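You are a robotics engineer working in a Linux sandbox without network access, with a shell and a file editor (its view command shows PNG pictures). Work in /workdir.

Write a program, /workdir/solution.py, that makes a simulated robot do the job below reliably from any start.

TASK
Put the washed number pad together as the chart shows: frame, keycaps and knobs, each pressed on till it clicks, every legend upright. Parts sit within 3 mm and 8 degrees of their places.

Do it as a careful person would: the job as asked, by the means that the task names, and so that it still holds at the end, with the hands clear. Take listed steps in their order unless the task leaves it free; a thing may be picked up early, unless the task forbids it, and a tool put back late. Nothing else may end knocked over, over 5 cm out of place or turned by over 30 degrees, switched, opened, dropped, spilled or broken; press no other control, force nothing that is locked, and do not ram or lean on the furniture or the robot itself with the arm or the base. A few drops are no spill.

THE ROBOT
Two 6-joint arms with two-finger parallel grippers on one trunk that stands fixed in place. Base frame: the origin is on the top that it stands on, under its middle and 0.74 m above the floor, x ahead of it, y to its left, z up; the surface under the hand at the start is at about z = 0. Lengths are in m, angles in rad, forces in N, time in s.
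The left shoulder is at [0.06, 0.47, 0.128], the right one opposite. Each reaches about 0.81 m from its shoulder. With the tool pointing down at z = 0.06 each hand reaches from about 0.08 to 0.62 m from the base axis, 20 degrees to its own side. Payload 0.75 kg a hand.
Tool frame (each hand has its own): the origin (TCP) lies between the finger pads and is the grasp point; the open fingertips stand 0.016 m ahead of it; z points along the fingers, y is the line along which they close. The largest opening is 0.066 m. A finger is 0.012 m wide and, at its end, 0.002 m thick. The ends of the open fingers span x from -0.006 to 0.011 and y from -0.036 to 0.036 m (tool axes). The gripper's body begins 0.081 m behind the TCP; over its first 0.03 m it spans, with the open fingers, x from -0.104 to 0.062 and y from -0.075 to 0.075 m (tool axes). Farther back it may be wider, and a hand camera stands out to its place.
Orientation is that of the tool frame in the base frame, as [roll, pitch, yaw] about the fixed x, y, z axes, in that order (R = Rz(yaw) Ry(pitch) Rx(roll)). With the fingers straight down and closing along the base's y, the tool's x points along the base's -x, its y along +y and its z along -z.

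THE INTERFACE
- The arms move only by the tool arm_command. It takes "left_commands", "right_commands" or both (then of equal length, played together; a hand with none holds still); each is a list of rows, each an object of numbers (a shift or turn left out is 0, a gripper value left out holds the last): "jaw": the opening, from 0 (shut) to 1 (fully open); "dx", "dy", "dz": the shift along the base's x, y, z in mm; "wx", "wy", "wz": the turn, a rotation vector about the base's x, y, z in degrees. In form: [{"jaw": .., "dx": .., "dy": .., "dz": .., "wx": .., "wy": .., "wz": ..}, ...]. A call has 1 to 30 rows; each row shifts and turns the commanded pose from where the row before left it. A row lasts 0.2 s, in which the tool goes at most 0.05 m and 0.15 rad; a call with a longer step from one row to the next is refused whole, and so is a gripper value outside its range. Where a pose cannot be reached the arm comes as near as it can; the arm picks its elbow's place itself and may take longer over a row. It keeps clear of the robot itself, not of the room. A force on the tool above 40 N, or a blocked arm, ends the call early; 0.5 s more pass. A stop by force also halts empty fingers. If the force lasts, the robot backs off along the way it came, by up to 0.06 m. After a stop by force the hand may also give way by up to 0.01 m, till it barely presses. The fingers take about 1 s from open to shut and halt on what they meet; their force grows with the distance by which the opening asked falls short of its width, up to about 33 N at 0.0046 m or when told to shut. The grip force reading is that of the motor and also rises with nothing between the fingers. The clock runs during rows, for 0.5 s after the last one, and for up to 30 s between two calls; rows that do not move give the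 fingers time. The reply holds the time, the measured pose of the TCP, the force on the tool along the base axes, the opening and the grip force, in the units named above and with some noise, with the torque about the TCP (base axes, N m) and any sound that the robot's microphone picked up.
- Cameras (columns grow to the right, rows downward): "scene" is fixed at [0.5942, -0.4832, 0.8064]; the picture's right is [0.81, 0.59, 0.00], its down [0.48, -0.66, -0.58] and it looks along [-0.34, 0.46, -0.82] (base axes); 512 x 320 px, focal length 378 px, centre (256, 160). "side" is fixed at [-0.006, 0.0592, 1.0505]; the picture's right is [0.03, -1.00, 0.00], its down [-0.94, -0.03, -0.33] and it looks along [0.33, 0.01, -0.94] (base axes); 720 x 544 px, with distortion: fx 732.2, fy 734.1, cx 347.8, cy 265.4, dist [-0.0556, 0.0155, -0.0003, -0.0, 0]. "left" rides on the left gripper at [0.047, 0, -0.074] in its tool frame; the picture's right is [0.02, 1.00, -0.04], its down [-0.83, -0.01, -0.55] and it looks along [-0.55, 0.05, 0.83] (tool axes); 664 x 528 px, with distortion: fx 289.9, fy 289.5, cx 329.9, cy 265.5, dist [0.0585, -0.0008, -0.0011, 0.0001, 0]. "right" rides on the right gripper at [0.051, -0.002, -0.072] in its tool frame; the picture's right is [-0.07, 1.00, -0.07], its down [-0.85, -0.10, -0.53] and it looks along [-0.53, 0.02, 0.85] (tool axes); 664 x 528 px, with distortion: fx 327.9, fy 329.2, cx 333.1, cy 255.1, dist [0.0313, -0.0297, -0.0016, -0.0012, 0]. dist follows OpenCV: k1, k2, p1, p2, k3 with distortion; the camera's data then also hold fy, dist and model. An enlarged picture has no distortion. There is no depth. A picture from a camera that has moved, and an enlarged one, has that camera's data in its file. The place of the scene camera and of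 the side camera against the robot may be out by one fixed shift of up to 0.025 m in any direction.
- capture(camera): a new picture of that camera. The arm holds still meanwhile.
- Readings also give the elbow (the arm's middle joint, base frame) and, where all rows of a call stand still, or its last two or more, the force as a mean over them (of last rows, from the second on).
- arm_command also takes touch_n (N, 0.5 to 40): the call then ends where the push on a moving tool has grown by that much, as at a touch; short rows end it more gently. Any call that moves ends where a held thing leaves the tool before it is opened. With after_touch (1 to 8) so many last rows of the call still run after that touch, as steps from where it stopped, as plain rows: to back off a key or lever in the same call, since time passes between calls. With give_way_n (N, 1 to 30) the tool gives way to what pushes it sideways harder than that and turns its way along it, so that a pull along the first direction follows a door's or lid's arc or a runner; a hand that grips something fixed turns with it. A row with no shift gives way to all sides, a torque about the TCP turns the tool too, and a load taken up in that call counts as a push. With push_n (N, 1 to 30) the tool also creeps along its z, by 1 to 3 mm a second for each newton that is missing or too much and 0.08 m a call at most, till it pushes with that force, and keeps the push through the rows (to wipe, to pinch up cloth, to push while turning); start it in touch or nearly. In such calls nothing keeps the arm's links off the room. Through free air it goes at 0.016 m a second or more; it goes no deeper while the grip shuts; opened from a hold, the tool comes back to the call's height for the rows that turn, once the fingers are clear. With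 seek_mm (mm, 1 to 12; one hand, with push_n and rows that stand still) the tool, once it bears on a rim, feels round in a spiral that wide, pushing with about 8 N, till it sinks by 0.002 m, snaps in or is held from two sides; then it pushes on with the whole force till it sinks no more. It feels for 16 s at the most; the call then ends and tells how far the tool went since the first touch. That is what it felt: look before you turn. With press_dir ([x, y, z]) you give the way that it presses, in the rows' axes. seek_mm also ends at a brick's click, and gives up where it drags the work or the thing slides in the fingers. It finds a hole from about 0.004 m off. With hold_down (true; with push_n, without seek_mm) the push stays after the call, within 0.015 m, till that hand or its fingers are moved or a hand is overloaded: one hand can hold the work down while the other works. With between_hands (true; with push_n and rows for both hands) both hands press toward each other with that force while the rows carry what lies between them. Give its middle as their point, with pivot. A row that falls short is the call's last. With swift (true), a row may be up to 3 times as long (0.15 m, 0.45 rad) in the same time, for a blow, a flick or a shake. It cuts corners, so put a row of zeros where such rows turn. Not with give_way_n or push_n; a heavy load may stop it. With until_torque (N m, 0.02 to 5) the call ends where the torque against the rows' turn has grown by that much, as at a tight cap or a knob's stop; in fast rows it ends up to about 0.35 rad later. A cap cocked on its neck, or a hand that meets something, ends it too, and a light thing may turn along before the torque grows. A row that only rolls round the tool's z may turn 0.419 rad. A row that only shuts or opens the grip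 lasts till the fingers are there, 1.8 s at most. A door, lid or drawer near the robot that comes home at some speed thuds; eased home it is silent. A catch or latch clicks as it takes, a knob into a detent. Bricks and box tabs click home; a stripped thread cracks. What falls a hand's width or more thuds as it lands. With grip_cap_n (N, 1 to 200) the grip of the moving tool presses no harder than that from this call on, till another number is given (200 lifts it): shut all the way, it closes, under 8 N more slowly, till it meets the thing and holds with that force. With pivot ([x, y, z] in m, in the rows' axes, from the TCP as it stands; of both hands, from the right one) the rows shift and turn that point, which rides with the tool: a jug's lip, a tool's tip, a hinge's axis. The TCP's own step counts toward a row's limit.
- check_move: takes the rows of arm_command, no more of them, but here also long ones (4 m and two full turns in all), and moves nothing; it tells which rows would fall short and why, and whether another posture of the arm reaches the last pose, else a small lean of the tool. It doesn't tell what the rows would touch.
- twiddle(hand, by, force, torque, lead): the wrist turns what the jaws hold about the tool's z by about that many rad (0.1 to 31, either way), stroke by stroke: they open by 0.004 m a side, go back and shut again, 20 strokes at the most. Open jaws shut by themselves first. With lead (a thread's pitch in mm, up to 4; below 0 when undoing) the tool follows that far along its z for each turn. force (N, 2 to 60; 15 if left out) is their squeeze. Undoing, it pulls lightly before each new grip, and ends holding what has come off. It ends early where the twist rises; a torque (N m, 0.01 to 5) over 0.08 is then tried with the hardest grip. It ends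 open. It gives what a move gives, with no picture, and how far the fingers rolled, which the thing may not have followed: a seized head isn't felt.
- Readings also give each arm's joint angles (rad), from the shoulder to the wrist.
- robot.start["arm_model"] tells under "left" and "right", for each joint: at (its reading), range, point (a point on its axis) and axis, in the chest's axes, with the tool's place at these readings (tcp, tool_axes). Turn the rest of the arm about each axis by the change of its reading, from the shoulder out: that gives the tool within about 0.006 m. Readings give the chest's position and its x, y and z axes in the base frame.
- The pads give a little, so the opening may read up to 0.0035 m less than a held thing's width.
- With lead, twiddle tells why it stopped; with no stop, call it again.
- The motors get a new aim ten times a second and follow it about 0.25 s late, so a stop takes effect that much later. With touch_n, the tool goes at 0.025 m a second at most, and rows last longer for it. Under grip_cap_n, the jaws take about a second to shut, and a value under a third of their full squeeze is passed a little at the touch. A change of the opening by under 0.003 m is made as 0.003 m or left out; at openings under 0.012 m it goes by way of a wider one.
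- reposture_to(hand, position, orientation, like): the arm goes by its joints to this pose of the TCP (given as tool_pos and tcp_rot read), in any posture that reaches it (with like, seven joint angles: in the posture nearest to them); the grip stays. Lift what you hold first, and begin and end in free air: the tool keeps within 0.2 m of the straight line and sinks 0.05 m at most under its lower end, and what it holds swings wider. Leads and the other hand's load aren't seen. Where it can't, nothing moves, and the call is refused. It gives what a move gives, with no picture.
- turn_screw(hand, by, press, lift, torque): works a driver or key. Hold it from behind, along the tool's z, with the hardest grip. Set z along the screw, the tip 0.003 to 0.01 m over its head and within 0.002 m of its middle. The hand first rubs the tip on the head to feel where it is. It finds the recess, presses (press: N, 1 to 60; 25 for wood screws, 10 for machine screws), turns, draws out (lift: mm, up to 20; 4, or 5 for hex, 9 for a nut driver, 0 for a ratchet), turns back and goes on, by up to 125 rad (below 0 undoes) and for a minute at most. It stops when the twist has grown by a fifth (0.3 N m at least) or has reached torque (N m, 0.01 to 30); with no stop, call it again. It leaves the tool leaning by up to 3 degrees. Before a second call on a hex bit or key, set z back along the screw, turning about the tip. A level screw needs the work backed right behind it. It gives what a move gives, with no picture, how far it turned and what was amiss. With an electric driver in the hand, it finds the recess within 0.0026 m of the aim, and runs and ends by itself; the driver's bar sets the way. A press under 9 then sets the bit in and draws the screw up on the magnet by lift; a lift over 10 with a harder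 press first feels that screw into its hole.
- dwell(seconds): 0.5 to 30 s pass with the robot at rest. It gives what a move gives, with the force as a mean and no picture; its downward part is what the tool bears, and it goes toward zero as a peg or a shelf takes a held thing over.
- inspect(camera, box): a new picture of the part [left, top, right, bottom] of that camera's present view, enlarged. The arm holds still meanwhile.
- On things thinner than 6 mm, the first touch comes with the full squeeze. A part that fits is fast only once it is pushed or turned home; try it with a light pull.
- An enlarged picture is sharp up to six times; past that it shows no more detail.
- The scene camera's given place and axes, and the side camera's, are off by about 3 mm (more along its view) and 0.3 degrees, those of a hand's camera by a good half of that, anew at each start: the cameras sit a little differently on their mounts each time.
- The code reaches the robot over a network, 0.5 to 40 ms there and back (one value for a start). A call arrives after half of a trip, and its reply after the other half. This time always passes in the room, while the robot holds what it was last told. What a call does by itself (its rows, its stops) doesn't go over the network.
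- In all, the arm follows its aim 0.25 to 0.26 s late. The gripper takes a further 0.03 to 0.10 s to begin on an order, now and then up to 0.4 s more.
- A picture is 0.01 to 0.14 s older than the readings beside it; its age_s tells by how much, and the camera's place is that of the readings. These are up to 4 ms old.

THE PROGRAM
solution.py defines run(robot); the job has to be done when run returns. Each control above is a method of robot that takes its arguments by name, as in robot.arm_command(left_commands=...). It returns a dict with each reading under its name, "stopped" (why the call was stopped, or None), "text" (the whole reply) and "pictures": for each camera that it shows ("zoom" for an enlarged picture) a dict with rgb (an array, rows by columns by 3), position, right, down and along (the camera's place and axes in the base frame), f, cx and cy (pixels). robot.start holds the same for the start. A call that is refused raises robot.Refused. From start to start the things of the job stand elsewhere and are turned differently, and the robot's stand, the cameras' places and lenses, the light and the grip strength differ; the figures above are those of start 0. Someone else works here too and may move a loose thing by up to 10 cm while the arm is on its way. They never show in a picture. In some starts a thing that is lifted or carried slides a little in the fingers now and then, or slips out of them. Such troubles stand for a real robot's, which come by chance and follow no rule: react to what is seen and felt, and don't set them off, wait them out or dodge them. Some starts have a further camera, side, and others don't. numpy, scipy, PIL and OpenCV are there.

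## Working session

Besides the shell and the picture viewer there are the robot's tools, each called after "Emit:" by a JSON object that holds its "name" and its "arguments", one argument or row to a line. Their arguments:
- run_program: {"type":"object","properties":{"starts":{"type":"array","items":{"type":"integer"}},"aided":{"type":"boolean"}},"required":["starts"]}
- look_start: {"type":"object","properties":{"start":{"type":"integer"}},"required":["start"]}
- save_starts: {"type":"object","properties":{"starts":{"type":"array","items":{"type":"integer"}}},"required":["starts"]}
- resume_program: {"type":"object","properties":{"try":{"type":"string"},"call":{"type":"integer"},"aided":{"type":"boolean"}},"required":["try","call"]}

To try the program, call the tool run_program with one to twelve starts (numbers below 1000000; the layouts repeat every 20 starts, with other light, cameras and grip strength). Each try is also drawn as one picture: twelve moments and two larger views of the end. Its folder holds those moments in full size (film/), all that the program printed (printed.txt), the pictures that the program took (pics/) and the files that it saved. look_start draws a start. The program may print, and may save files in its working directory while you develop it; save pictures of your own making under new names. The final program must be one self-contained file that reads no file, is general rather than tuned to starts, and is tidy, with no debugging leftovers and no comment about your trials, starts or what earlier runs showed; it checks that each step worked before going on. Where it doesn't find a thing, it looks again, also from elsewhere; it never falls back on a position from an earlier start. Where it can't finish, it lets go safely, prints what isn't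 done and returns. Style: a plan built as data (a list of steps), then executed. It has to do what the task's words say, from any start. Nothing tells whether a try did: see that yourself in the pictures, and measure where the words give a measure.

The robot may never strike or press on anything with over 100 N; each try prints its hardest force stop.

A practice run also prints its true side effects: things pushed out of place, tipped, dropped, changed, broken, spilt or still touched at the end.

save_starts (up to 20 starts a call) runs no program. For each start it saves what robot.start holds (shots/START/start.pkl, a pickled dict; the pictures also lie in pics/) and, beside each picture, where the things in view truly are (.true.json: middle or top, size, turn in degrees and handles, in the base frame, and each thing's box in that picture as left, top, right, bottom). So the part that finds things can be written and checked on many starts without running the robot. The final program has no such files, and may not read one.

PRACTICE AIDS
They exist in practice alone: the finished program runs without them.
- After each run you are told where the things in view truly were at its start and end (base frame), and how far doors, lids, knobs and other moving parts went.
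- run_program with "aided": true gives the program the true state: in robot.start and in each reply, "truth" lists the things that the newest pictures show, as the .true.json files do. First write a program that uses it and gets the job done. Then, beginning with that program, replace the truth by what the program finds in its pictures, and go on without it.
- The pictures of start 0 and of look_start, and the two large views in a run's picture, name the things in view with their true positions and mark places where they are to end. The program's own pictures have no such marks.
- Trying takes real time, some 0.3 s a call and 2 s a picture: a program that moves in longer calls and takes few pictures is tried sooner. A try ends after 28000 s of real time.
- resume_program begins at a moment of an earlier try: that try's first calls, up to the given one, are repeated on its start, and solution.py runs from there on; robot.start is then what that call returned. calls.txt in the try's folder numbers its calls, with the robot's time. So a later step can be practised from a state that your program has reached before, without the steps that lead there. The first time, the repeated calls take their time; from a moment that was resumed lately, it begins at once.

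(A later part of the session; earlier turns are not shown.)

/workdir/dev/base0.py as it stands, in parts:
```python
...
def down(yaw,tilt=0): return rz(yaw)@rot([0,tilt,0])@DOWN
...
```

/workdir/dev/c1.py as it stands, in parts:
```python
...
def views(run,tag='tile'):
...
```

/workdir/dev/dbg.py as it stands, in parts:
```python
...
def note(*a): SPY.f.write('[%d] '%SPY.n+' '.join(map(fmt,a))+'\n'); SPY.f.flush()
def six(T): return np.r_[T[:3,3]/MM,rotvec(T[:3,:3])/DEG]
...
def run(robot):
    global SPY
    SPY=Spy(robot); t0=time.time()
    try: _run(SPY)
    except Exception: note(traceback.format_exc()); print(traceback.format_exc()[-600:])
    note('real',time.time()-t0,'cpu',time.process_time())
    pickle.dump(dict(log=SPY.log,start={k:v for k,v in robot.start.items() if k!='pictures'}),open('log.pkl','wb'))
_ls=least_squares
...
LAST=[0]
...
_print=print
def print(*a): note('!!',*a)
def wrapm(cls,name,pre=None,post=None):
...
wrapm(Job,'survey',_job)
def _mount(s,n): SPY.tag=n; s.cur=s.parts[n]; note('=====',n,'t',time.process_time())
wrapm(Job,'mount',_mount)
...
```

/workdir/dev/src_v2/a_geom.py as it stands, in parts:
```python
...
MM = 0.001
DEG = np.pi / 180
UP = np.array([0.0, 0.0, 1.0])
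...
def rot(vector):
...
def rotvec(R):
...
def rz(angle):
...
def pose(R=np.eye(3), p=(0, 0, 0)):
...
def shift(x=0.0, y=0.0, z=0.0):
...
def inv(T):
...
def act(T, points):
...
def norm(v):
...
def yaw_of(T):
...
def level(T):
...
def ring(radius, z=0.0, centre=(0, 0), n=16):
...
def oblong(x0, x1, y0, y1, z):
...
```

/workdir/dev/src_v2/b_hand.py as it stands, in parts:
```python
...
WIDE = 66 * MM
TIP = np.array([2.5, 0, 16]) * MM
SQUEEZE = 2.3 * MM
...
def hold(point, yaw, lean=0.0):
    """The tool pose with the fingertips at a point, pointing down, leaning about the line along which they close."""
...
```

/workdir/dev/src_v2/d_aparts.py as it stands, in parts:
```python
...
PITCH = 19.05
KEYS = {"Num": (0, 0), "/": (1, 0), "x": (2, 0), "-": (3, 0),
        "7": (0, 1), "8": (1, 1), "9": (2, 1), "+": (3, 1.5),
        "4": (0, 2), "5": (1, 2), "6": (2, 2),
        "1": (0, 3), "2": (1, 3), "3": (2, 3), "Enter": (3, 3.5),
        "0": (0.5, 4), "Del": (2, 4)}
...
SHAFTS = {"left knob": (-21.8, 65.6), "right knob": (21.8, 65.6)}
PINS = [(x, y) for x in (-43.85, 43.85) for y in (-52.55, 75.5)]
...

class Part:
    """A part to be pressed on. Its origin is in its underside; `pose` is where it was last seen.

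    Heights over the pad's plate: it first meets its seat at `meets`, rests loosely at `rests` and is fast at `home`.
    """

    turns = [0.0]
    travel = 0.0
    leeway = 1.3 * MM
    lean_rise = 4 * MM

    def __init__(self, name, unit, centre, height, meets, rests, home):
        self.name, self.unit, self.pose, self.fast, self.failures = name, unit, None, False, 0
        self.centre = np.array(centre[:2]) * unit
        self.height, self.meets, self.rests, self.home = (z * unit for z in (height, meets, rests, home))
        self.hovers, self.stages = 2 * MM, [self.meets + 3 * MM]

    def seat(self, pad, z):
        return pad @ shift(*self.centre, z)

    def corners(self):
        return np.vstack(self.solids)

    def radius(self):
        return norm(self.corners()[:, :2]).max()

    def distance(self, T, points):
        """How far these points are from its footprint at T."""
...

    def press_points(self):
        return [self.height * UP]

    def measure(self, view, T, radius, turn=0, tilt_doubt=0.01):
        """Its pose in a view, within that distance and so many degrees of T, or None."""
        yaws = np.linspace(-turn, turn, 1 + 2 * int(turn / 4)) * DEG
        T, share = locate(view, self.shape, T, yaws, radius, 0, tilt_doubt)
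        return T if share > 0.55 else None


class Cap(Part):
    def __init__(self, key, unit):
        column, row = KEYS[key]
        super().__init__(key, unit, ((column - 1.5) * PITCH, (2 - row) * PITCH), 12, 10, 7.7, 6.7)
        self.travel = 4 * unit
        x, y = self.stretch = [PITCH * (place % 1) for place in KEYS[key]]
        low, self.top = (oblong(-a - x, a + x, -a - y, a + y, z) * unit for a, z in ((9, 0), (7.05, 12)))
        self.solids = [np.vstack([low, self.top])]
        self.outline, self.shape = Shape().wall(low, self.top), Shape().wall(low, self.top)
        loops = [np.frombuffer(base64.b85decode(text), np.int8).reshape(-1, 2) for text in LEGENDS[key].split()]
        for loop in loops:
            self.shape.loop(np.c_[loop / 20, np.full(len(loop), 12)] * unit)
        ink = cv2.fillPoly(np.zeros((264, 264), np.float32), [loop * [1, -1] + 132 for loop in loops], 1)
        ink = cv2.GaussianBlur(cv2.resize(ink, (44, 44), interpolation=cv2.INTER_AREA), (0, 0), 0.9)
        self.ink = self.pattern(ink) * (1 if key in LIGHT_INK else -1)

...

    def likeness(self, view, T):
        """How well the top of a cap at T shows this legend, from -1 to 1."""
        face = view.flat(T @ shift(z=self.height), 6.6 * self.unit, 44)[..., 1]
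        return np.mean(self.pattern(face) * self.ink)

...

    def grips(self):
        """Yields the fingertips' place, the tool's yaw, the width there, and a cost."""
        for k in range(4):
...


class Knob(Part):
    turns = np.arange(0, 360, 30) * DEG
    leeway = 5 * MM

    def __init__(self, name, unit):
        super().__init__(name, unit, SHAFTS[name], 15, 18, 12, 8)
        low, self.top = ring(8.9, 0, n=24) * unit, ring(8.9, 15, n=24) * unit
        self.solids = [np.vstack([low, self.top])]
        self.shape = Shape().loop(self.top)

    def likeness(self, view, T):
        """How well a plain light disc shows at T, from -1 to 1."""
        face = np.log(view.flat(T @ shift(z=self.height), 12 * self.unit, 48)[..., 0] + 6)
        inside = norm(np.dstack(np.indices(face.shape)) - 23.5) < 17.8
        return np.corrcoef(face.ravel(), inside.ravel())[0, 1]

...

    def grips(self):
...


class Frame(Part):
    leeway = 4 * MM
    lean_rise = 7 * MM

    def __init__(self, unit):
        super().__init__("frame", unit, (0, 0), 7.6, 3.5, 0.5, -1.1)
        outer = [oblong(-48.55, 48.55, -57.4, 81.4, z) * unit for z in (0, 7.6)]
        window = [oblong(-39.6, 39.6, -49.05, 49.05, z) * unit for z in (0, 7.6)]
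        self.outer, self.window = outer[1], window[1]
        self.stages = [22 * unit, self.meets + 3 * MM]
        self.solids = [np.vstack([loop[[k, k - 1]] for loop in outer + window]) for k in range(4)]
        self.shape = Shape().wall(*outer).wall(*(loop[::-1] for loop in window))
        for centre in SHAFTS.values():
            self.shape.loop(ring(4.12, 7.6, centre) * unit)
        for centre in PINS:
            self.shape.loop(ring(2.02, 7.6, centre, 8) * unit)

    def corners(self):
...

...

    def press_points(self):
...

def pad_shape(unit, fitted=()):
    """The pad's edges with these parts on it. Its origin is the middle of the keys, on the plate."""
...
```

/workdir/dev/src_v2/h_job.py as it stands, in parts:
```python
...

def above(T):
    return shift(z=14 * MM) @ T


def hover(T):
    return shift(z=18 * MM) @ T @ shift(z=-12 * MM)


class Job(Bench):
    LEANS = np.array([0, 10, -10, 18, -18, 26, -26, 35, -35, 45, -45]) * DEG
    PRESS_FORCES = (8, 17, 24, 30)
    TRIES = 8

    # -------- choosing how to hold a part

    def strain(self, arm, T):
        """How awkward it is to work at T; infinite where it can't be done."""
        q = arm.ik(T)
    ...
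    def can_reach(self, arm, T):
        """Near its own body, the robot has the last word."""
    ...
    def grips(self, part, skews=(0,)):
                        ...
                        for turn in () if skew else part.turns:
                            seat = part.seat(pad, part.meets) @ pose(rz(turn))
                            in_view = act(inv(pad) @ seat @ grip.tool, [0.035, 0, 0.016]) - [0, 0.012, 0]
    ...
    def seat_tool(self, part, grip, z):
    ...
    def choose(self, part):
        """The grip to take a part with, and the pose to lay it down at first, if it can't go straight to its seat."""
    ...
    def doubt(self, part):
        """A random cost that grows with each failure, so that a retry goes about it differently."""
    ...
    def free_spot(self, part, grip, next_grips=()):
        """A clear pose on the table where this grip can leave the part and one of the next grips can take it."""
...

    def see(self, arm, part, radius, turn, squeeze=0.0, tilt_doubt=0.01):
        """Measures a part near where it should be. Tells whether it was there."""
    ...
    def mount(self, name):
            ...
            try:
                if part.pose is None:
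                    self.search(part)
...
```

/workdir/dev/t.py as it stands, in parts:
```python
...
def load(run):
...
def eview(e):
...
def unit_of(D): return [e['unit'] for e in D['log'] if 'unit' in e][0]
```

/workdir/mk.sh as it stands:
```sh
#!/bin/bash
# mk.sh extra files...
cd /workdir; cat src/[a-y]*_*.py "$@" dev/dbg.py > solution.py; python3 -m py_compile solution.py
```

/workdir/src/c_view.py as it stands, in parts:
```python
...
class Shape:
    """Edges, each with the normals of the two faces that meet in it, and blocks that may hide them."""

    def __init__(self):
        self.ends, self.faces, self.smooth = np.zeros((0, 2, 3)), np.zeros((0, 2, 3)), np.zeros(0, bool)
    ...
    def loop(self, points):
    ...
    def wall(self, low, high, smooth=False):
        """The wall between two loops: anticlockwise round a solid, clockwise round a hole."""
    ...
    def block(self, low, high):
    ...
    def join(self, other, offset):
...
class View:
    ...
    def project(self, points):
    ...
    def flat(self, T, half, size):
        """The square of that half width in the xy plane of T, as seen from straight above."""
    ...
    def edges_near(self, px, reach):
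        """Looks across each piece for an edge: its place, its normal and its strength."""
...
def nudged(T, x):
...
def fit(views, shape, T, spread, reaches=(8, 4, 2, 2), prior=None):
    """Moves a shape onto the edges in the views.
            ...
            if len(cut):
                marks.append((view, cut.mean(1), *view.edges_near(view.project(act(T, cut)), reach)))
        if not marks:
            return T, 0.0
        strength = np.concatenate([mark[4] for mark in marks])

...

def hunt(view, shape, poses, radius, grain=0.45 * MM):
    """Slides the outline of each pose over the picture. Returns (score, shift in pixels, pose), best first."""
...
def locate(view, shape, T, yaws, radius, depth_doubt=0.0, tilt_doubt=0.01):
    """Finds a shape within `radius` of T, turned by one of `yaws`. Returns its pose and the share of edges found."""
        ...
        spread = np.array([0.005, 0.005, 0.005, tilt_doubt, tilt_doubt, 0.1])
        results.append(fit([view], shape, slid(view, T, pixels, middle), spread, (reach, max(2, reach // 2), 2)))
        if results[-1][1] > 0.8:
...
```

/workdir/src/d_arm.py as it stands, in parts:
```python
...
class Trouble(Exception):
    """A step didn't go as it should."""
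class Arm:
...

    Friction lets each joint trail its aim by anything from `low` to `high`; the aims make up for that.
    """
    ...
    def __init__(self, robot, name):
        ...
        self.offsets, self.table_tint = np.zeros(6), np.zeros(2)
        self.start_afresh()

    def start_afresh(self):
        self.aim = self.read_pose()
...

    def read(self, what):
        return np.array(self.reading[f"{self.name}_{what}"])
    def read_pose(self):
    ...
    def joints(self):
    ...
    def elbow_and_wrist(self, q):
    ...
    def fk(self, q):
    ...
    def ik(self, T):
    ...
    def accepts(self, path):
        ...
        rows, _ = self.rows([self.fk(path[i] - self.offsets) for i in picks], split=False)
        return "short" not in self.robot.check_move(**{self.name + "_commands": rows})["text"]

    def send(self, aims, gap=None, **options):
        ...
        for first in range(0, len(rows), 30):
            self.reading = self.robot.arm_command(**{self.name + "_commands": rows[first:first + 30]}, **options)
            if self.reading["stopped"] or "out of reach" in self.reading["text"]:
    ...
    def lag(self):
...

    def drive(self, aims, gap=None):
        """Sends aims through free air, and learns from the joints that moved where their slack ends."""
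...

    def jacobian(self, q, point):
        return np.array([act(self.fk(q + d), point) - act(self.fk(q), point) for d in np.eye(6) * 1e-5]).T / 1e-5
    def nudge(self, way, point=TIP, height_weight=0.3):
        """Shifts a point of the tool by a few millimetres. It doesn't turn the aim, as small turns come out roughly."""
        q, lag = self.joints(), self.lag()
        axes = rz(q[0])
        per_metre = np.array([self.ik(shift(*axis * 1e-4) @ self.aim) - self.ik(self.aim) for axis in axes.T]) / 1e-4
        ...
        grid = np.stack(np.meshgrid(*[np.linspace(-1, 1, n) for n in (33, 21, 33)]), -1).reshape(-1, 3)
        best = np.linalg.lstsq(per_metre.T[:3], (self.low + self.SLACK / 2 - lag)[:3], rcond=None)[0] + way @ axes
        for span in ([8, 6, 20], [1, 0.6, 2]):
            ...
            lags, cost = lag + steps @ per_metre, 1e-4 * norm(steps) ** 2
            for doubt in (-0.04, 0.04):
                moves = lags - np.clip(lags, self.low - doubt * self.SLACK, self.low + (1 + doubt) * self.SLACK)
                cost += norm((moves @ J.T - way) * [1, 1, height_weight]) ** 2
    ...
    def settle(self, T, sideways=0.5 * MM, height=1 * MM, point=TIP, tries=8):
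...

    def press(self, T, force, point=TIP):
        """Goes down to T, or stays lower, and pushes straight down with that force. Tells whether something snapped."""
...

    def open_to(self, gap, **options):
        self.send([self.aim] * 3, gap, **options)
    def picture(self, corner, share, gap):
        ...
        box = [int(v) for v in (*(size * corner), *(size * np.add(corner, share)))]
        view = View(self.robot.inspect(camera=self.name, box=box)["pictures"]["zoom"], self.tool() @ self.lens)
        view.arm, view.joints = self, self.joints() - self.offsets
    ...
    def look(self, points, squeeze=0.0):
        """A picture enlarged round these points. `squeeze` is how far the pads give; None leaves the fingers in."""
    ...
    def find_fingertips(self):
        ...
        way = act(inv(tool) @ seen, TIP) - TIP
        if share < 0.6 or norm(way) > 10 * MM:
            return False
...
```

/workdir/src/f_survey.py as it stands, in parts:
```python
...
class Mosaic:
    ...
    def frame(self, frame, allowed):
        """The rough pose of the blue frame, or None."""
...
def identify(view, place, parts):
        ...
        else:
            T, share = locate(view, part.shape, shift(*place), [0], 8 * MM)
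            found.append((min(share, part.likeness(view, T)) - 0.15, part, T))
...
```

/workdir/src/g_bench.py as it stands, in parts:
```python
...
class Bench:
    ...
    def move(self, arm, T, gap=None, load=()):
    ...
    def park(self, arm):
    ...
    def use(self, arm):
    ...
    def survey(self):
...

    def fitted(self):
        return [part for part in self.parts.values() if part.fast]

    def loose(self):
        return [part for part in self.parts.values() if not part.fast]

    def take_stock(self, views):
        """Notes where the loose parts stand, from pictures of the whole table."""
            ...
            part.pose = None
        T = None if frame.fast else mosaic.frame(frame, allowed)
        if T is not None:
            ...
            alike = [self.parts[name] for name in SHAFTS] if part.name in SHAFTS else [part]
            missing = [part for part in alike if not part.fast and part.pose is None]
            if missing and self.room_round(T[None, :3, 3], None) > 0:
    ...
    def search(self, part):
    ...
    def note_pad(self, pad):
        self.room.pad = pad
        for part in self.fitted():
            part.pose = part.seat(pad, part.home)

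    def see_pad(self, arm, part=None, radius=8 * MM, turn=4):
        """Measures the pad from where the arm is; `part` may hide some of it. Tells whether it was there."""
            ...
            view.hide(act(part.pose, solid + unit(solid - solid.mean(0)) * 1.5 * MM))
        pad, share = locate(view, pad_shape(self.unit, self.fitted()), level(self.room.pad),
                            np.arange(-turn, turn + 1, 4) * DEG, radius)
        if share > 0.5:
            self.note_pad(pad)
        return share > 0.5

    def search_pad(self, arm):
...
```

```bash
cd /workdir && python3 - <<'EOF'
def sub(p,pairs):
    s=open(p).read()
    for a,b in pairs:
        assert s.count(a)==1,(p,a,s.count(a)); s=s.replace(a,b)
    open(p,'w').write(s)
def between(p,a,b,new):
    s=open(p).read(); i=s.index(a); j=s.index(b,i) if b else len(s); open(p,'w').write(s[:i]+new+s[j:])
open('dev/ed.py','w').write('''def sub(p,*pairs):
    p='/workdir/'+p; s=open(p).read()
    for a,b in zip(pairs[::2],pairs[1::2]):
        assert s.count(a)==1,(p,a,s.count(a)); s=s.replace(a,b)
    open(p,'w').write(s)
def between(p,a,b,new):
    p='/workdir/'+p; s=open(p).read(); i=s.index(a); j=s.index(b,i) if b else len(s); open(p,'w').write(s[:i]+new+s[j:])
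''')
# ---- view
between('src/c_view.py','        strength = np.concatenate([mark[4]','def hunt','''        strength, length = (np.concatenate([mark[k] for mark in marks]) for k in (4, 5))
        pixel = norm(T[:3, 3] - views[0].pose[:3, 3]) / views[0].f
        trust = np.minimum(strength / 0.4, 1) ** 2 * np.minimum(length / (10 * pixel), 1)

        def misses(T):
            off = inv(prior) @ T
            edges = [((view.project(act(T, P)) - at) * normal).sum(1) for view, P, at, normal, *_ in marks]
            return np.concatenate(edges + [np.r_[off[:3, 3], rotvec(off[:3, :3])] / spread])

        for scale in (0.6, 0.35, 0.25, 0.25):
            miss = misses(T)
            J = np.array([misses(nudged(T, d)) - miss for d in np.eye(6) * 1e-6]).T / 1e-6
            weight = np.r_[trust / (1 + (miss[:-6] / (scale * reach)) ** 2), np.ones(6)]
            T = nudged(T, -np.linalg.solve(J.T * weight @ J, J.T * weight @ miss))
        found = (abs(misses(T)[:-6]) < 0.6 * reach) & (strength > 0.12)
        share = length[found].sum() / max(length.sum(), 1.2 * norm(np.ptp(shape.ends, axis=(0, 1))) / 2)
    return T, share


''')
sub('src/c_view.py',[("                marks.append((view, cut.mean(1), *view.edges_near(view.project(act(T, cut)), reach)))",
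"""                edges = view.edges_near(view.project(act(T, cut)), reach)
                marks.append((view, cut.mean(1), *edges, norm(cut[:, 1] - cut[:, 0])))"""),
("(reach, max(2, reach // 2), 2)))","[max(2, reach // n) for n in (1, 2, 3)]))")])
# ---- arm
p='src/d_arm.py'
between(p,'    Friction lets each joint','    def __init__','''    Friction and weight let each joint trail its aim, the more the farther the arm reaches; the aims make up for that.
    """

    SAG = np.array([[0, 0.28, -0.42, 0, -0.2, 0], [0, -3.46, 0, 0, 0.4, 0]]) * DEG
    SLACK = np.array([[0.3, 0.7, 1.2, 0.3, 0.6, 0.35], [0, 3.1, -0.75, 0, -0.3, 0]]) * DEG
    MOST_DRIFT = np.array([0.35, 0.6, 0.9, 1, 0.8, 0.8]) * DEG
    STIFFNESS = 260.0

''')
between(p,'        self.start_afresh()\n\n    def start_afresh','    def read(self','''        self.aim, self.pinned, self.drift, self.snaps = self.read_pose(), False, np.zeros(6), 0

    def ask(self, control, **arguments):
        reply = getattr(self.robot, control)(**arguments)
        self.snaps += any("snap" in line or "click" in line for line in reply["text"].split("\\n") if "heard" in line)
        return reply

    def pin_aim(self):
        """Makes the robot's own aim equal to ours, at the start and after a stop: rows only tell it differences."""
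        self.reading = self.ask(
            "reposture_to", hand=self.name, position=self.aim[:3, 3].tolist(), like=self.read("joint angles").tolist(),
            orientation=Rotation.from_matrix(self.aim[:3, :3]).as_euler("xyz").tolist())
        self.pinned, self.drift = True, np.zeros(6)

''')
sub(p,[('self.robot.check_move(**{self.name + "_commands": rows})','self.ask("check_move", **{self.name + "_commands": rows})'),
('self.robot.arm_command(**{','self.ask("arm_command", **{'),
('                self.start_afresh()\n','                self.aim, self.pinned = self.read_pose(), False\n'),
('self.robot.inspect(camera','self.ask("inspect", camera')])
between(p,'    def drive(self','    def jacobian','''    def slack(self, q):
        """The least and the most by which each joint trails its aim at rest."""
        reach = np.array([1, norm((self.elbow_and_wrist(q)[1] - self.shoulder)[:2])])
        return reach @ self.SAG + self.drift + np.outer([-0.5, 0.5], reach @ self.SLACK)

    def drive(self, aims, gap=None):
        """Sends aims through free air, and learns from the joints that moved where their slack ends."""
        before, last = self.joints(), [self.ik(aim) for aim in [self.aim] + aims][-5:]
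        self.send(aims, gap)
        moved, lag, (low, high) = self.joints() - before, self.lag(), self.slack(self.joints())
        rose = np.where(len(aims) > 4, 2 * lag > low + high, moved > 0)
        sure = (abs(moved) > 0.08 * DEG) & ((last[-1] > last[0]) == rose)
        self.drift += lag - np.where(sure, np.where(rose, high, low), np.clip(lag, low, high))
        self.drift = np.clip(self.drift, -self.MOST_DRIFT, self.MOST_DRIFT)

    def aims_for(self, path):
        """The aims that lead through these joint angles, first taking up the slack of each joint that has to move."""
        at, lead, aims = self.joints(), self.lag(), []
        for q in path:
            moves, (low, high) = abs(q - at) > 0.05 * DEG, self.slack(q)
            lead = np.where(moves, np.where(q > at, high, low), np.clip(lead, low, high))
            aims += [] if aims else [at + lead]
            at = np.where(moves, q, at)
            aims.append(at + lead)
        return [self.fk(q - self.offsets) for q in aims]

    def follow(self, path, gap=None):
        self.drive(self.aims_for(path), gap)

    def straight(self, T):
        start = self.tool()
        way, turn = (T - start)[:3, 3], rotvec(T[:3, :3] @ start[:3, :3].T)
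        count = int(max(norm(way) / (12 * MM), norm(turn) / (5 * DEG))) + 3
        shares = np.sin(np.arange(1, count + 1) / count * np.pi / 2)
        return [self.ik(pose(rot(turn * u) @ start[:3, :3], start[:3, 3] + way * u)) for u in shares]

    def line(self, T, gap=None):
        self.follow(self.straight(T), gap)

    def withdraw(self, T, gap=None):
        """Goes from T straight up and then back into free air."""
        self.line(above(T))
        self.line(hover(T), gap)
        if not self.pinned:
            self.line(shift(z=0.02) @ hover(T))
            self.pin_aim()

''')
sub(p,[('''        q, lag = self.joints(), self.lag()
        axes = rz(q[0])''','''        q, lag = self.joints(), self.lag()
        axes, (low, high) = rz(q[0]), self.slack(q)'''),
('(self.low + self.SLACK / 2 - lag)[:3]','((low + high) / 2 - lag)[:3]'),
('''            for doubt in (-0.04, 0.04):
                moves = lags - np.clip(lags, self.low - doubt * self.SLACK, self.low + (1 + doubt) * self.SLACK)''','''            for doubt in np.outer([-0.04, 0.04], high - low):
                moves = lags - np.clip(lags, low - doubt, high + doubt)''')])
between(p,'    def press(self','    def open_to','''    def bear(self, T, force):
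        """Pushes straight down with that force, at T or lower."""
        q, start = self.ik(shift(z=min(0, -self.miss(T)[2])) @ T), self.ik(self.aim)
        sinks = np.clip((self.ik(shift(z=-MM) @ self.fk(q)) - q) / (0.02 * DEG), -1, 1)
        low, high = self.slack(q)
        goal = q - self.offsets + low + (high - low) * (1 + sinks) / 2 - self.jacobian(q, TIP)[2] * force / self.STIFFNESS
        self.send([self.fk(start + (goal - start) * u) for u in (0.35, 0.7, 1, 1)])

    def press(self, T, most, leeway=np.inf):
        """Goes down to T and pushes ever harder, up to that force or till something snaps; then eases off.

        It gives up where a fair push leaves it more than `leeway` over T.
        """
        snaps = self.snaps
        try:
            self.send(self.aims_for(self.straight(T)))
            for force in np.arange(most % 5, most + 1, 5):
                if self.snaps > snaps or (force > 12 and self.miss(T)[2] < -leeway):
                    break
                self.bear(T, force)
            q = self.joints()
            self.send([self.fk(q - self.offsets + self.slack(q).mean(0))])
        except Trouble:
            pass

''')
open('src/b_hand.py','a').write('''def above(T):
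    return shift(z=14 * MM) @ T


def hover(T):
    return shift(z=18 * MM) @ T @ shift(z=-12 * MM)


''')
# ---- parts
p='src/d_aparts.py'
between(p,'class Part:','    def seat(self','''class Part:
    """A part to be pressed on. Its origin is in its underside; `pose` is where it was last seen.

    Heights over the pad's plate: it rests loosely at `rests` and is fast at `home`; `approach` lists pairs of heights,
    at which it is looked at and lined up on its way down. In the fingers it takes a force of `push`.
    """

    turns = [0.0]

    def __init__(self, name, unit, centre, height, rests, home, approach, push, travel=0.0, leeway=1.5):
        self.name, self.unit, self.push = name, unit, push
        self.pose, self.seated, self.fast, self.failures = None, False, False, 0
        self.centre, self.approach = np.array(centre) * unit, np.array(approach) * unit
        self.height, self.rests, self.home, self.travel, self.leeway = np.array([height, rests, home, travel, leeway]) * unit

    def place(self):
        """Its origin on the pad, once it is seated."""
        return np.r_[self.centre, self.home if self.fast else self.rests]

''')
between(p,'    def press_points(self):\n        return [self.height','class Cap','''    def presses(self):
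        """Yields where the fingertips can press on it, the tool's yaw, its opening, and a cost."""
        for yaw in np.arange(0, 360, 30) * DEG:
            yield self.height * UP, yaw, 0.0, 0.0

    def measure(self, view, T, radius, turn, tilt_doubt):
        """Its pose in a view, within that distance and so many degrees of T, or None."""
        yaws = np.linspace(-turn, turn, 1 + 2 * int(turn / 4)) * DEG
        T, share = locate(view, self.shape, T, yaws, radius, 0.04, tilt_doubt)
        return T if share > 0.5 else None


''')
sub(p,[('''12, 10, 7.7, 6.7)
        self.travel = 4 * unit
''','''12, 7.7, 6.7, [(13.5, 9)], 29, 4)
'''),
("self.outline, self.shape = Shape().wall(low, self.top), Shape().wall(low, self.top)","self.outline, self.shape = Shape().wall(low, self.top).block(low, self.top), Shape().wall(low, self.top)")])
between(p,'    def measure(self, view, T, radius, turn=0, tilt_doubt=0.01):\n        yaws = np.linspace(-turn, turn, 1 + 2 * int(turn / 5))','    def grips','''    def measure(self, view, T, radius, turn, tilt_doubt):
        yaws = np.linspace(-turn, turn, 1 + 2 * int(turn / 5)) * DEG
        for shape in (self.outline, self.shape):
            _, seen = self.read(view, locate(view, shape, T, yaws, radius, 0.04, tilt_doubt)[0])
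            seen, share = fit([view], self.shape, seen, np.array([0.005] * 3 + [tilt_doubt / 2] * 2 + [0.1]), (5, 3))
            if share > 0.55 and self.likeness(view, seen) > 0.62:
                return seen
        return None

''')
between(p,'class Knob','    def likeness','''class Knob(Part):
    turns = np.arange(0, 360, 30) * DEG

    def __init__(self, name, unit):
        super().__init__(name, unit, SHAFTS[name], 15, 10.9, 8.2, [(21, 18.5)], 4, leeway=3)
        low, top = ring(8.9, 0, n=32) * unit, ring(8.9, 14.1, n=32) * unit
        self.solids = [np.vstack([low, top])]
        self.outline = self.shape = Shape().wall(low, top, True).block(low[::8], top[::8]).block(low[4::8], top[4::8])

''')
sub(p,[('''    def measure(self, view, T, radius, turn=0, tilt_doubt=0.01):
        seen = super().measure(view, T, radius, 0, 0.003)''','''    def measure(self, view, T, radius, turn, tilt_doubt):
        seen = super().measure(view, T, radius, 0, 0.001)''')])
between(p,'class Frame','    def corners','''class Frame(Part):
    def __init__(self, unit):
        super().__init__("frame", unit, (0, 0), 7.6, 2.1, 0.45, [(21, 19), (8.5, 5.5)], 2, leeway=3.5)
        outer = [oblong(-48.55, 48.55, -57.4, 81.4, z) * unit for z in (0, 7.6)]
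        window = [oblong(-39.6, 39.6, -49.05, 49.05, z) * unit for z in (0, 7.6)]
        self.outer, self.window = outer[1], window[1]
        self.outline = self.shape = Shape().wall(*outer).wall(*(loop[::-1] for loop in window))
        for k in range(4):
            self.shape.block(*(np.array([a[k - 1], a[k], b[k], b[k - 1]]) for a, b in zip(outer, window)))
        self.solids = self.shape.blocks.reshape(4, 8, 3)
        for centre in SHAFTS.values():
            self.shape.loop(ring(4.12, 7.6, centre) * unit)
        for centre in PINS:
            self.shape.loop(ring(2.02, 7.6, centre, 8) * unit)

''')
between(p,'    def press_points(self):\n        return [np','    def grips','''    def presses(self):
        """Pressed at one side it only tips, so the open fingers bridge a corner of its window."""
        for side in (-1, 1):
            for angle in np.array([30, 45, 60]) * DEG:
                x, y = np.array([42.5, 52.5]) * self.unit - (WIDE / 2 + MM) * np.array([np.sin(angle), np.cos(angle)])
                for flip in (0, np.pi):
                    yield np.array([side * x, y, self.height]), side * angle + flip, WIDE, abs(angle - 45 * DEG)

''')
between(p,'def pad_shape',None,'''def pad_shape(unit, seated=()):
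    """The pad's edges with these parts on it. Its origin is the middle of the keys, on the plate."""
    shape, names = Shape(), [part.name for part in seated]
    for part in seated:
        shape.join(part.outline, part.place())
    if "frame" not in names:
        shape.loop(oblong(-38.9, 38.9, -48.4, 48.4, 0) * unit).loop(oblong(-48.6, 48.6, -57.2, 80.8, -1.1) * unit)
    for key, (column, row) in KEYS.items():
        if key not in names:
            shape.loop((oblong(-3.25, 3.25, -2.8, 2.8, 6) + [(column - 1.5) * PITCH, (2 - row) * PITCH, 0]) * unit)
    for name, centre in SHAFTS.items():
        if "frame" in names and name not in names:
            shape.loop(ring(1.3, 16.6, centre, 6) * unit)
    return shape


''')
# ---- bench
p='src/g_bench.py'
sub(p,[('''    def fitted(self):
        return [part for part in self.parts.values() if part.fast]''','''    def seated(self, but=None):
        return [part for part in self.parts.values() if part.seated and part is not but]'''),
("if not part.fast]\n\n    def take_stock","if not part.seated]\n\n    def take_stock"),
("T = None if frame.fast","T = None if frame.seated"),("if not part.fast and part.pose is None","if part.pose is None"),
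('''        for part in self.fitted():
            part.pose = part.seat(pad, part.home)''','''        for part in self.seated():
            part.pose = pad @ shift(*part.place())'''),
('''pad_shape(self.unit, self.fitted()), level(self.room.pad),
                            np.arange(-turn, turn + 1, 4) * DEG, radius)
        if share > 0.5:
            self.note_pad(pad)
        return share > 0.5''','''pad_shape(self.unit, self.seated(part)), level(self.room.pad),
                            np.arange(-turn, turn + 1, 4) * DEG, radius, 0.04 * (turn < 30))
        if share > 0.6:
            self.note_pad(pad)
        return share > 0.6''')])
# ---- job
p='src/h_job.py'
between(p,'def above(T)','    # -------- choosing','''class Job(Bench):
    LEANS = np.array([0, 10, -10, 18, -18, 26, -26, 35, -35, 45, -45]) * DEG
    TRIES = 8

    def __init__(self, robot):
        super().__init__(robot)
        self.random, self.held, self.unknown = np.random.default_rng(0), None, np.zeros((0, 3))

''')
sub(p,[("part.seat(pad, part.meets)","part.seat(pad, part.rests)")])
between(p,'    def see(self, arm',None,'''    def see(self, arm, part, radius, turn, squeeze=0.0):
        """Measures a part near where it should be. Tells whether it was there."""
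        view = arm.look(act(part.pose, ring(part.radius() + radius, part.height / 2)), squeeze)
        for tilt_doubt in (0.003, 0.05):
            T = part.measure(view, part.pose, radius, turn, tilt_doubt)
            if T is not None:
                part.pose = T
                return True
        return False

    def see_in_hand(self, part, grip):
        arm = grip.arm
        expected = part.pose = arm.tool() @ inv(grip.tool)
        if arm.gap() < grip.width / 3 or not self.see(arm, part, 6 * MM, 8, SQUEEZE):
            raise Trouble(f"{part.name} isn't in the hand as it should be")
        grip.tool = inv(part.pose) @ arm.tool()
        if abs(yaw_of(inv(expected) @ part.pose)) > 45 * DEG:
            raise Trouble(f"{part.name} is turned otherwise than it seemed")

    def take(self, part, grip):
        arm, expected = grip.arm, part.pose
        self.use(arm)
        self.move(arm, hover(expected @ grip.tool), grip.width + 14 * MM)
        if not self.see(arm, part, 12 * MM, 10):
            part.pose = None
            raise Trouble(f"{part.name} isn't where it was")
        if abs(yaw_of(inv(expected) @ part.pose)) > 15 * DEG:
            raise Trouble(f"{part.name} is turned otherwise than it seemed")
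        T = level(part.pose) @ grip.tool
        arm.line(above(T))
        arm.line(shift(z=MM) @ T)
        arm.settle(T, 0.9 * MM, 0.7 * MM, tries=5)
        if arm.miss(T)[2] < -3 * MM:
            raise Trouble(f"the fingers don't get down beside {part.name}")
        arm.open_to(0)
        if arm.gap() < grip.width / 3:
            raise Trouble(f"the fingers missed {part.name}")
        self.held, part.seated = grip, False
        arm.withdraw(T)

    def carry(self, part, grip, T):
        self.move(grip.arm, hover(T), load=[act(inv(grip.tool), part.corners())])

    def let_go(self, grip):
        arm = grip.arm
        T = arm.tool()
        arm.open_to(max(arm.gap() + SQUEEZE + 1.2 * MM, 12.2 * MM))
        self.held = None
        arm.withdraw(T, grip.width + 18 * MM)

    def lay_down(self, part, grip, spot):
        self.carry(part, grip, spot @ grip.tool)
        grip.arm.line(shift(z=5 * MM) @ spot @ grip.tool)
        grip.arm.press(spot @ grip.tool, 2)
        self.let_go(grip)
        part.pose = spot
        if not self.see(grip.arm, part, 12 * MM, 45):
            part.pose = None

    def line_up(self, part, grip, scatter):
        """Brings the held part right over its seat. Tells whether the pad was where it should be."""
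        arm, aside = grip.arm, shift(*self.random.uniform(-scatter, scatter, 2))
        self.carry(part, grip, self.seat_tool(part, grip, 2 * MM))
        for looks_at, settles_at in [(None, None), *part.approach]:
            if looks_at:
                arm.line(self.seat_tool(part, grip, looks_at))
            self.see_in_hand(part, grip)
            if not self.see_pad(arm, part):
                return False
            if settles_at:
                arm.settle(aside @ self.seat_tool(part, grip, settles_at), 0.5 * MM, 1.2 * MM, inv(grip.tool)[:3, 3])
        return True

    def set_on_seat(self, part, grip):
        """Pushes the held part onto its seat. It lets go only once the part has sunk onto it."""
        arm, snaps = grip.arm, grip.arm.snaps
        for attempt in range(5):
            if not self.line_up(part, grip, 0.3 * MM * attempt):
                arm.withdraw(arm.tool())
                self.search_pad(arm)
                continue
            T = self.seat_tool(part, grip, part.rests - part.travel)
            if arm.snaps == snaps:
                arm.press(T, part.push, part.leeway)
            part.seated = part.fast = arm.snaps > snaps
            if part.fast or arm.miss(T)[2] > -part.leeway:
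                self.let_go(grip)
                return self.look_over(arm, part)
            arm.withdraw(T)
        raise Trouble(f"{part.name} doesn't go onto its seat")

    def look_over(self, arm, part):
        """Checks that a part sits on its seat, the right way round."""
        part.pose, part.seated = self.room.pad @ shift(*part.place()), part.fast
        if not self.see(arm, part, 8 * MM, 10):
            part.pose = part.pose if part.fast else None
            raise Trouble(f"{part.name} isn't to be seen on its seat")
        seen = part.pose
        self.see_pad(arm, part)
        if not self.on_seat(part, seen):
            raise Trouble(f"{part.name} sits askew")
        part.seated = True

    def on_seat(self, part, T):
        off = inv(part.seat(self.room.pad, part.rests)) @ T
        upright = len(part.turns) > 1 or abs(yaw_of(off)) < 6 * DEG
        return upright and norm(off[:2, 3]) < 1.6 * MM and off[2, 3] < part.leeway + 0.5 * MM

    def press_home(self, part):
        """Presses on a seated part with the fingertips, harder and harder."""
        def tool(z):
            return part.seat(self.room.pad, z) @ on_part

        options = []
        for arm in self.arms:
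            for point, yaw, gap, cost in part.presses():
                for lean in self.LEANS:
                    on_part = hold(point - rz(yaw) @ rot([0, lean, 0]) @ [np.sign(lean) * 6 * MM, 0, 0], yaw, lean)
                    turn = norm(arm.ik(tool(part.rests)) - arm.joints())
                    total = cost + self.strain(arm, tool(part.home)) + abs(lean) / (10 * DEG) + turn / 3 + self.doubt(part)
                    options += [(total, arm, on_part, gap)] if total < np.inf else []
        for _, arm, on_part, gap in sorted(options, key=lambda option: option[0]):
            if self.can_reach(arm, tool(part.home - part.travel)):
                break
        else:
            raise Trouble(f"no arm can press on {part.name}")
        self.use(arm)
        self.move(arm, hover(tool(part.rests)), gap)
        if not self.see_pad(arm):
            self.search_pad(arm)
            raise Trouble("the pad wasn't where it should be")
        snaps = arm.snaps
        arm.line(tool(part.rests + 5 * MM))
        arm.settle(tool(part.rests + 3 * MM), 1.2 * MM, 2 * MM, tries=4)
        arm.press(tool(part.rests - part.travel), 34, part.leeway + 2 * MM)
        arm.withdraw(tool(part.home), max(gap, 40 * MM))
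        part.fast = arm.snaps > snaps
        self.look_over(arm, part)
        if not part.fast:
            raise Trouble(f"{part.name} didn't click")

    def recover(self, part):
        """Lays down what is still held, and gets the hands into free air."""
        grip = self.held
        if grip and part.fast:
            self.let_go(grip)
        for arm in self.arms:
            if not arm.pinned or act(arm.tool(), TIP)[2] < self.room.table + 0.05:
                arm.withdraw(arm.tool())
        if self.held and grip.arm.gap() < grip.width / 3:
            self.held = part.pose = None
        elif self.held:
            self.lay_down(part, grip, self.free_spot(part, grip))

    # -------- the steps

    def advance(self, part):
        """Does the next thing that a part needs, by the state that it was last seen in."""
        if part.pose is None:
            self.search(part)
        elif part.seated:
            self.press_home(part)
        else:
            grip, spot = self.choose(part)
            self.take(part, grip)
            if spot is None:
                self.set_on_seat(part, grip)
            else:
                self.lay_down(part, grip, spot)

    def mount(self, name):
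        part, upset = self.parts[name], False
        for _ in range(2 * self.TRIES):
            try:
                if upset:
                    self.recover(part)
                upset = False
                if part.fast or part.failures >= self.TRIES:
                    return
                self.advance(part)
            except Trouble as trouble:
                print(trouble)
                part.failures, upset = part.failures + 1, True


''')
p='dev/dbg.py'
between(p,"INS=[0]",None,'''wrapm(Arm,'bear',None,lambda s,r,T,f,*a:note('    bear',f,rz(-s.joints()[0])@-s.miss(T)/MM,'F',force(s)))
wrapm(Arm,'press',None,lambda s,r,T,f,*a:note('    pressed',rz(-s.joints()[0])@-s.miss(T)/MM,'F',force(s),'drift',s.drift/DEG))
wrapm(Arm,'open_to',None,lambda s,r,g:note('    gap',g/MM,s.gap()/MM))
wrapm(Job,'on_seat',None,lambda s,r,p,T:note('  on_seat',r,six(inv(p.seat(s.room.pad,0))@T)*np.r_[[MM/s.unit]*3,1,1,1]))
def _see0(s,arm,p,*a): s._was=p.pose
wrapm(Job,'see',_see0,lambda s,r,arm,p,*a:note('   see',r,six(inv(s._was)@p.pose),'share',LAST[0]))
def _pad0(s,*a): s._was=s.room.pad
wrapm(Job,'see_pad',_pad0,lambda s,r,*a:note('   pad',r,six(inv(s._was)@s.room.pad),'share',LAST[0]))
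''')
sub(p,[("def _mount(s,n): SPY.tag=n;","def dump(): pickle.dump(dict(log=SPY.log,start={k:v for k,v in SPY.start.items() if k!='pictures'}),open('log.pkl','wb'))\ndef _mount(s,n): SPY.tag=n;"),
("    pickle.dump(dict(log=SPY.log,start={k:v for k,v in robot.start.items() if k!='pictures'}),open('log.pkl','wb'))","    dump()")])
EOF
cat > dev/x6.py <<'EOF'
def run(robot):
    J=Job(robot); J.survey()
    J.TRIES=3
    for n in J.parts:
        J.mount(n)
        if not J.parts[n].fast and (n=='frame' or J.parts[n].pose is None): break
    _print('not fast',[p.name for p in J.parts.values() if not p.fast])
    for a in J.arms: J.park(a)
EOF
bash mk.sh dev/x6.py; grep -n "fitted\|meets\|self.low\|\.top" src/*.py; cd dev; cat c7.py
```

```text
src/d_aparts.py:94:        low, self.top = (oblong(-a - x, a + x, -a - y, a + y, z) * unit for a, z in ((9, 0), (7.05, 12)))
src/d_aparts.py:95:        self.solids = [np.vstack([low, self.top])]
src/d_aparts.py:96:        self.outline, self.shape = Shape().wall(low, self.top).block(low, self.top), Shape().wall(low, self.top)
from c1 import *
class A: pass
for s in sys.argv[1:]:
    V=views(s); e=V[0].e; u,table=e['unit'],e['table']; R=Room(); R.__dict__.update(e['room'])
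    for v in V: v.arm=A(); v.arm.table_tint=v.e['tint']
    parts=[Cap(k,u) for k in KEYS]+[Knob('left knob',u)]; t0=time.time()
    M=Mosaic(V,table+.008); ok=(R.from_chart(M.points)>0)&(R.from_pad(M.points)>.004); o=[]
    for p in M.blobs(ok):
        W=[v for v in V if v.shows(p+ring(.018)).all()]
        if not W: o.append('noview'+str(p[:2].round(2))); continue
        v=min(W,key=lambda v:norm(v.pose[:3,3]-p)); r=identify(v,p-.008*UP,parts)
        if r and isinstance(r[1],Cap): sec=max(q.read(v,r[2])[0] for q in parts[:17] if q is not r[1] and q.stretch==r[1].stretch or q.name=='x' and r[1].name=='0')
        o.append('%s:%.2f/%.2f'%(r[1].name,r[0],sec) if r else '?'+str(p[:2].round(2)))
    print(s,round(time.time()-t0),' '.join(o))
```

```bash
cd /workdir; sed -i 's/self\.top/top/g' src/d_aparts.py; bash mk.sh dev/x6.py; cd dev; python3 c7.py 013_start2 013_start18 & cat > d6.py <<'EOF'
from t import *
for run in ('012_start2','012_start4'):
    D=load(run); u=unit_of(D); o=[]
    for e in D['log']:
        if e.get('fits') and e['tag'] in KEYS and len(e['fits'][0][0]['ends'])==12:
            C=Cap(e['tag'],u); v=eview(e); T0=e['fits'][-1][1]; t0=time.time()
            T=C.measure(v,shift(.002,-.002,.002)@level(T0),6*MM,8,0.003)
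            o.append('%d %s '%(e['n'],e['tag'])+('None' if T is None else '%.2f %.2f %s'%(fit([v],C.shape,T,np.array([.005]*3+[.002]*3),(3,))[1],C.likeness(v,T),six(inv(level(T0))@T).round(1)))+' %.1fs'%(time.time()-t0))
    print('\n'.join(o[::2]))
    E=[e for e in D['log'][:14] if e.get('fits')]
    for a,b in zip(E[::2],E[1::2]):
        S=Shape(); S.__dict__.update(a['fits'][0][0]); print('tips',a['fits'][0][2],fit([eview(a),eview(b)],S,a['fits'][0][1],np.array([0.01] * 3 + [0.002] * 3),(3,2))[1])
EOF
python3 d6.py; wait
```

```text
257 5 0.93 0.95 [ 0.  -0.   0.1  0.   0.1 -0. ] 0.1s
270 5 0.78 0.89 [ 0.2 -0.  -0.1 -0.   0.1  0.7] 0.1s
293 5 0.90 0.96 [-0.1  0.   0.  -0.1 -0.2  0. ] 0.1s
304 5 0.79 0.90 [ 0.2 -0.1  1.2  0.1 -0.3  1.4] 0.2s
325 5 0.90 0.96 [-0.   0.   0.1 -0.4 -0.2 -0. ] 0.1s
340 4 0.68 0.89 [ 0.3 -0.   1.3 -0.  -0.4  0.1] 0.2s
352 4 0.81 0.89 [ 0.  -0.   0.   0.1  0.   0. ] 0.1s
364 4 0.69 0.80 [ 0.2 -0.1  0.6  0.2 -0.2  0.2] 0.1s
380 4 0.88 0.95 [ 0.4  0.  -0.1 -0.1 -0.1  0. ] 0.1s
398 Enter 1.00 0.69 [-0.  -0.1 -0.2  0.1 -0.3  0. ] 0.1s
534 Enter 1.00 0.84 [-0.  -0.   0.1  0.  -0.3 -0. ] 0.1s
547 Enter 0.87 0.84 [-0.1 -0.  -0.   0.1 -0.1 -0.1] 0.1s
tips 0.5915492957746479 0.6562644366480576
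tips 0.6338028169014085 0.6877096944063119
tips 0.8 0.7858727685985535
186 5 0.93 0.95 [ 0.  -0.   0.1  0.1  0.3  0. ] 0.1s
198 5 0.85 0.90 [0.  0.  0.  0.2 0.2 0.1] 0.1s
597 4 0.77 0.90 [-0.  -0.  -0.1  0.1  0.  -0.3] 0.1s
611 4 0.58 0.83 [-0.  -0.3  0.2  0.1 -0.1  0.3] 0.1s
630 4 0.87 0.91 [-0.  -0.   0.1  0.1 -0.1  0. ] 0.1s
643 4 0.88 0.90 [ 0.  -0.   0.1  0.1 -0.3  0.1] 0.1s
668 4 0.87 0.91 [ 0.  -0.   0.1  0.1 -0.  -0. ] 0.1s
681 4 0.86 0.90 [-0.   0.   0.   0.1 -0.3 -0. ] 0.1s
705 Enter 0.98 0.91 [ 0.  -0.1 -0.1  0.1  0.3 -0. ] 0.1s
717 Enter 0.93 0.85 [-0.   0.  -0.  -0.2 -0.2 -0.1] 0.1s
tips 0.78125 0.7584205594445219
tips 0.8214285714285714 0.8169852723064559
013_start2 15 6:0.98/0.78 1:0.94/0.55 4:0.98/0.50 ?[ 0.12 -0.11] 7:0.93/0.56 +:0.88/0.33 8:0.96/0.80 Num:0.96/0.52 9:0.97/0.72 Enter:0.98/0.33 3:0.94/0.78 5:0.89/0.66 -:0.98/0.37 noview[ 0.26 -0.62] left knob:0.76/0.37 /:0.85/0.46 2:0.98/0.73 0:0.98/0.06 x:0.89/0.37 ?[ 0.52 -0.17] Del:0.95/0.39 ?[0.71 0.47] ?[0.72 0.33] noview[-0.05  0.04] ?[-0.04  0.01] ?[-0.04  0.03] noview[-0.04  0.37] noview[-0.04  0.41] noview[-0.04  0.43] noview[-0.04  0.47] noview[-0.05  0.54] noview[-0.03 -0.49] noview[-0.02 -0.54] noview[ 0.02 -0.56] noview[0.03 0.59] ?[0.04 0.37] ?[ 0.12 -0.58] ?[0.12 0.56] noview[ 0.16 -0.61] ?[ 0.42 -0.16] noview[0.46 0.62] noview[0.49 0.61] ?[0.64 0.61] ?[ 0.59 -0.18] ?[ 0.71 -0.31]
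013_start18 16 6:0.99/0.77 4:0.98/0.49 0:0.99/0.06 8:0.87/0.77 3:0.96/0.85 x:0.85/0.35 2:0.98/0.76 7:0.98/0.66 left knob:0.66/0.66 /:0.97/0.57 5:0.97/0.74 Enter:0.95/0.32 9:0.96/0.71 left knob:0.76/0.71 -:0.86/0.25 1:0.99/0.51 Num:0.87/0.43 +:0.95/0.27 Del:0.95/0.38 ?[ 0.51 -0.09] noview[-0.06 -0.54] noview[-0.02  0.39] ?[0.02 0.01] noview[-0.02  0.49] noview[0.   0.58] noview[ 0.02 -0.59] noview[0.03 0.58] ?[ 0.03 -0.01] noview[0.04 0.6 ] ?[ 0.07 -0.61] ?[0.09 0.1 ] ?[0.09 0.46] ?[0.09 0.52] ?[ 0.11 -0.6 ] ?[0.19 0.01] ?[0.32 0.61] ?[0.4  0.01] ?[ 0.42 -0.1 ] ?[ 0.6  -0.09] ?[0.67 0.35] ?[0.7  0.35] ?[0.7  0.39] ?[0.72 0.35]
```

```bash
cd /workdir/dev; python3 - <<'EOF'
from ed import *
sub('src/d_aparts.py','''.block(low[4::8], top[4::8])
''','''.block(low[4::8], top[4::8])
        self.rim = Shape().loop(top)
''','view.flat(T @ shift(z=self.height), 12 * self.unit, 48)','view.flat(T @ shift(z=14.1 * self.unit), 12 * self.unit, 48)')
sub('src/f_survey.py','locate(view, part.shape, shift(*place), [0]','locate(view, part.rim, shift(*place), [0]')
sub('src/d_arm.py','share < 0.6 or','share < 0.5 or')
EOF
python3 c7.py 013_start2 013_start18 | grep -o "knob:[0-9.]*"; cd ..; bash mk.sh dev/x6.py
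```

```text
knob:0.79
knob:0.76
knob:0.80
knob:0.79
```

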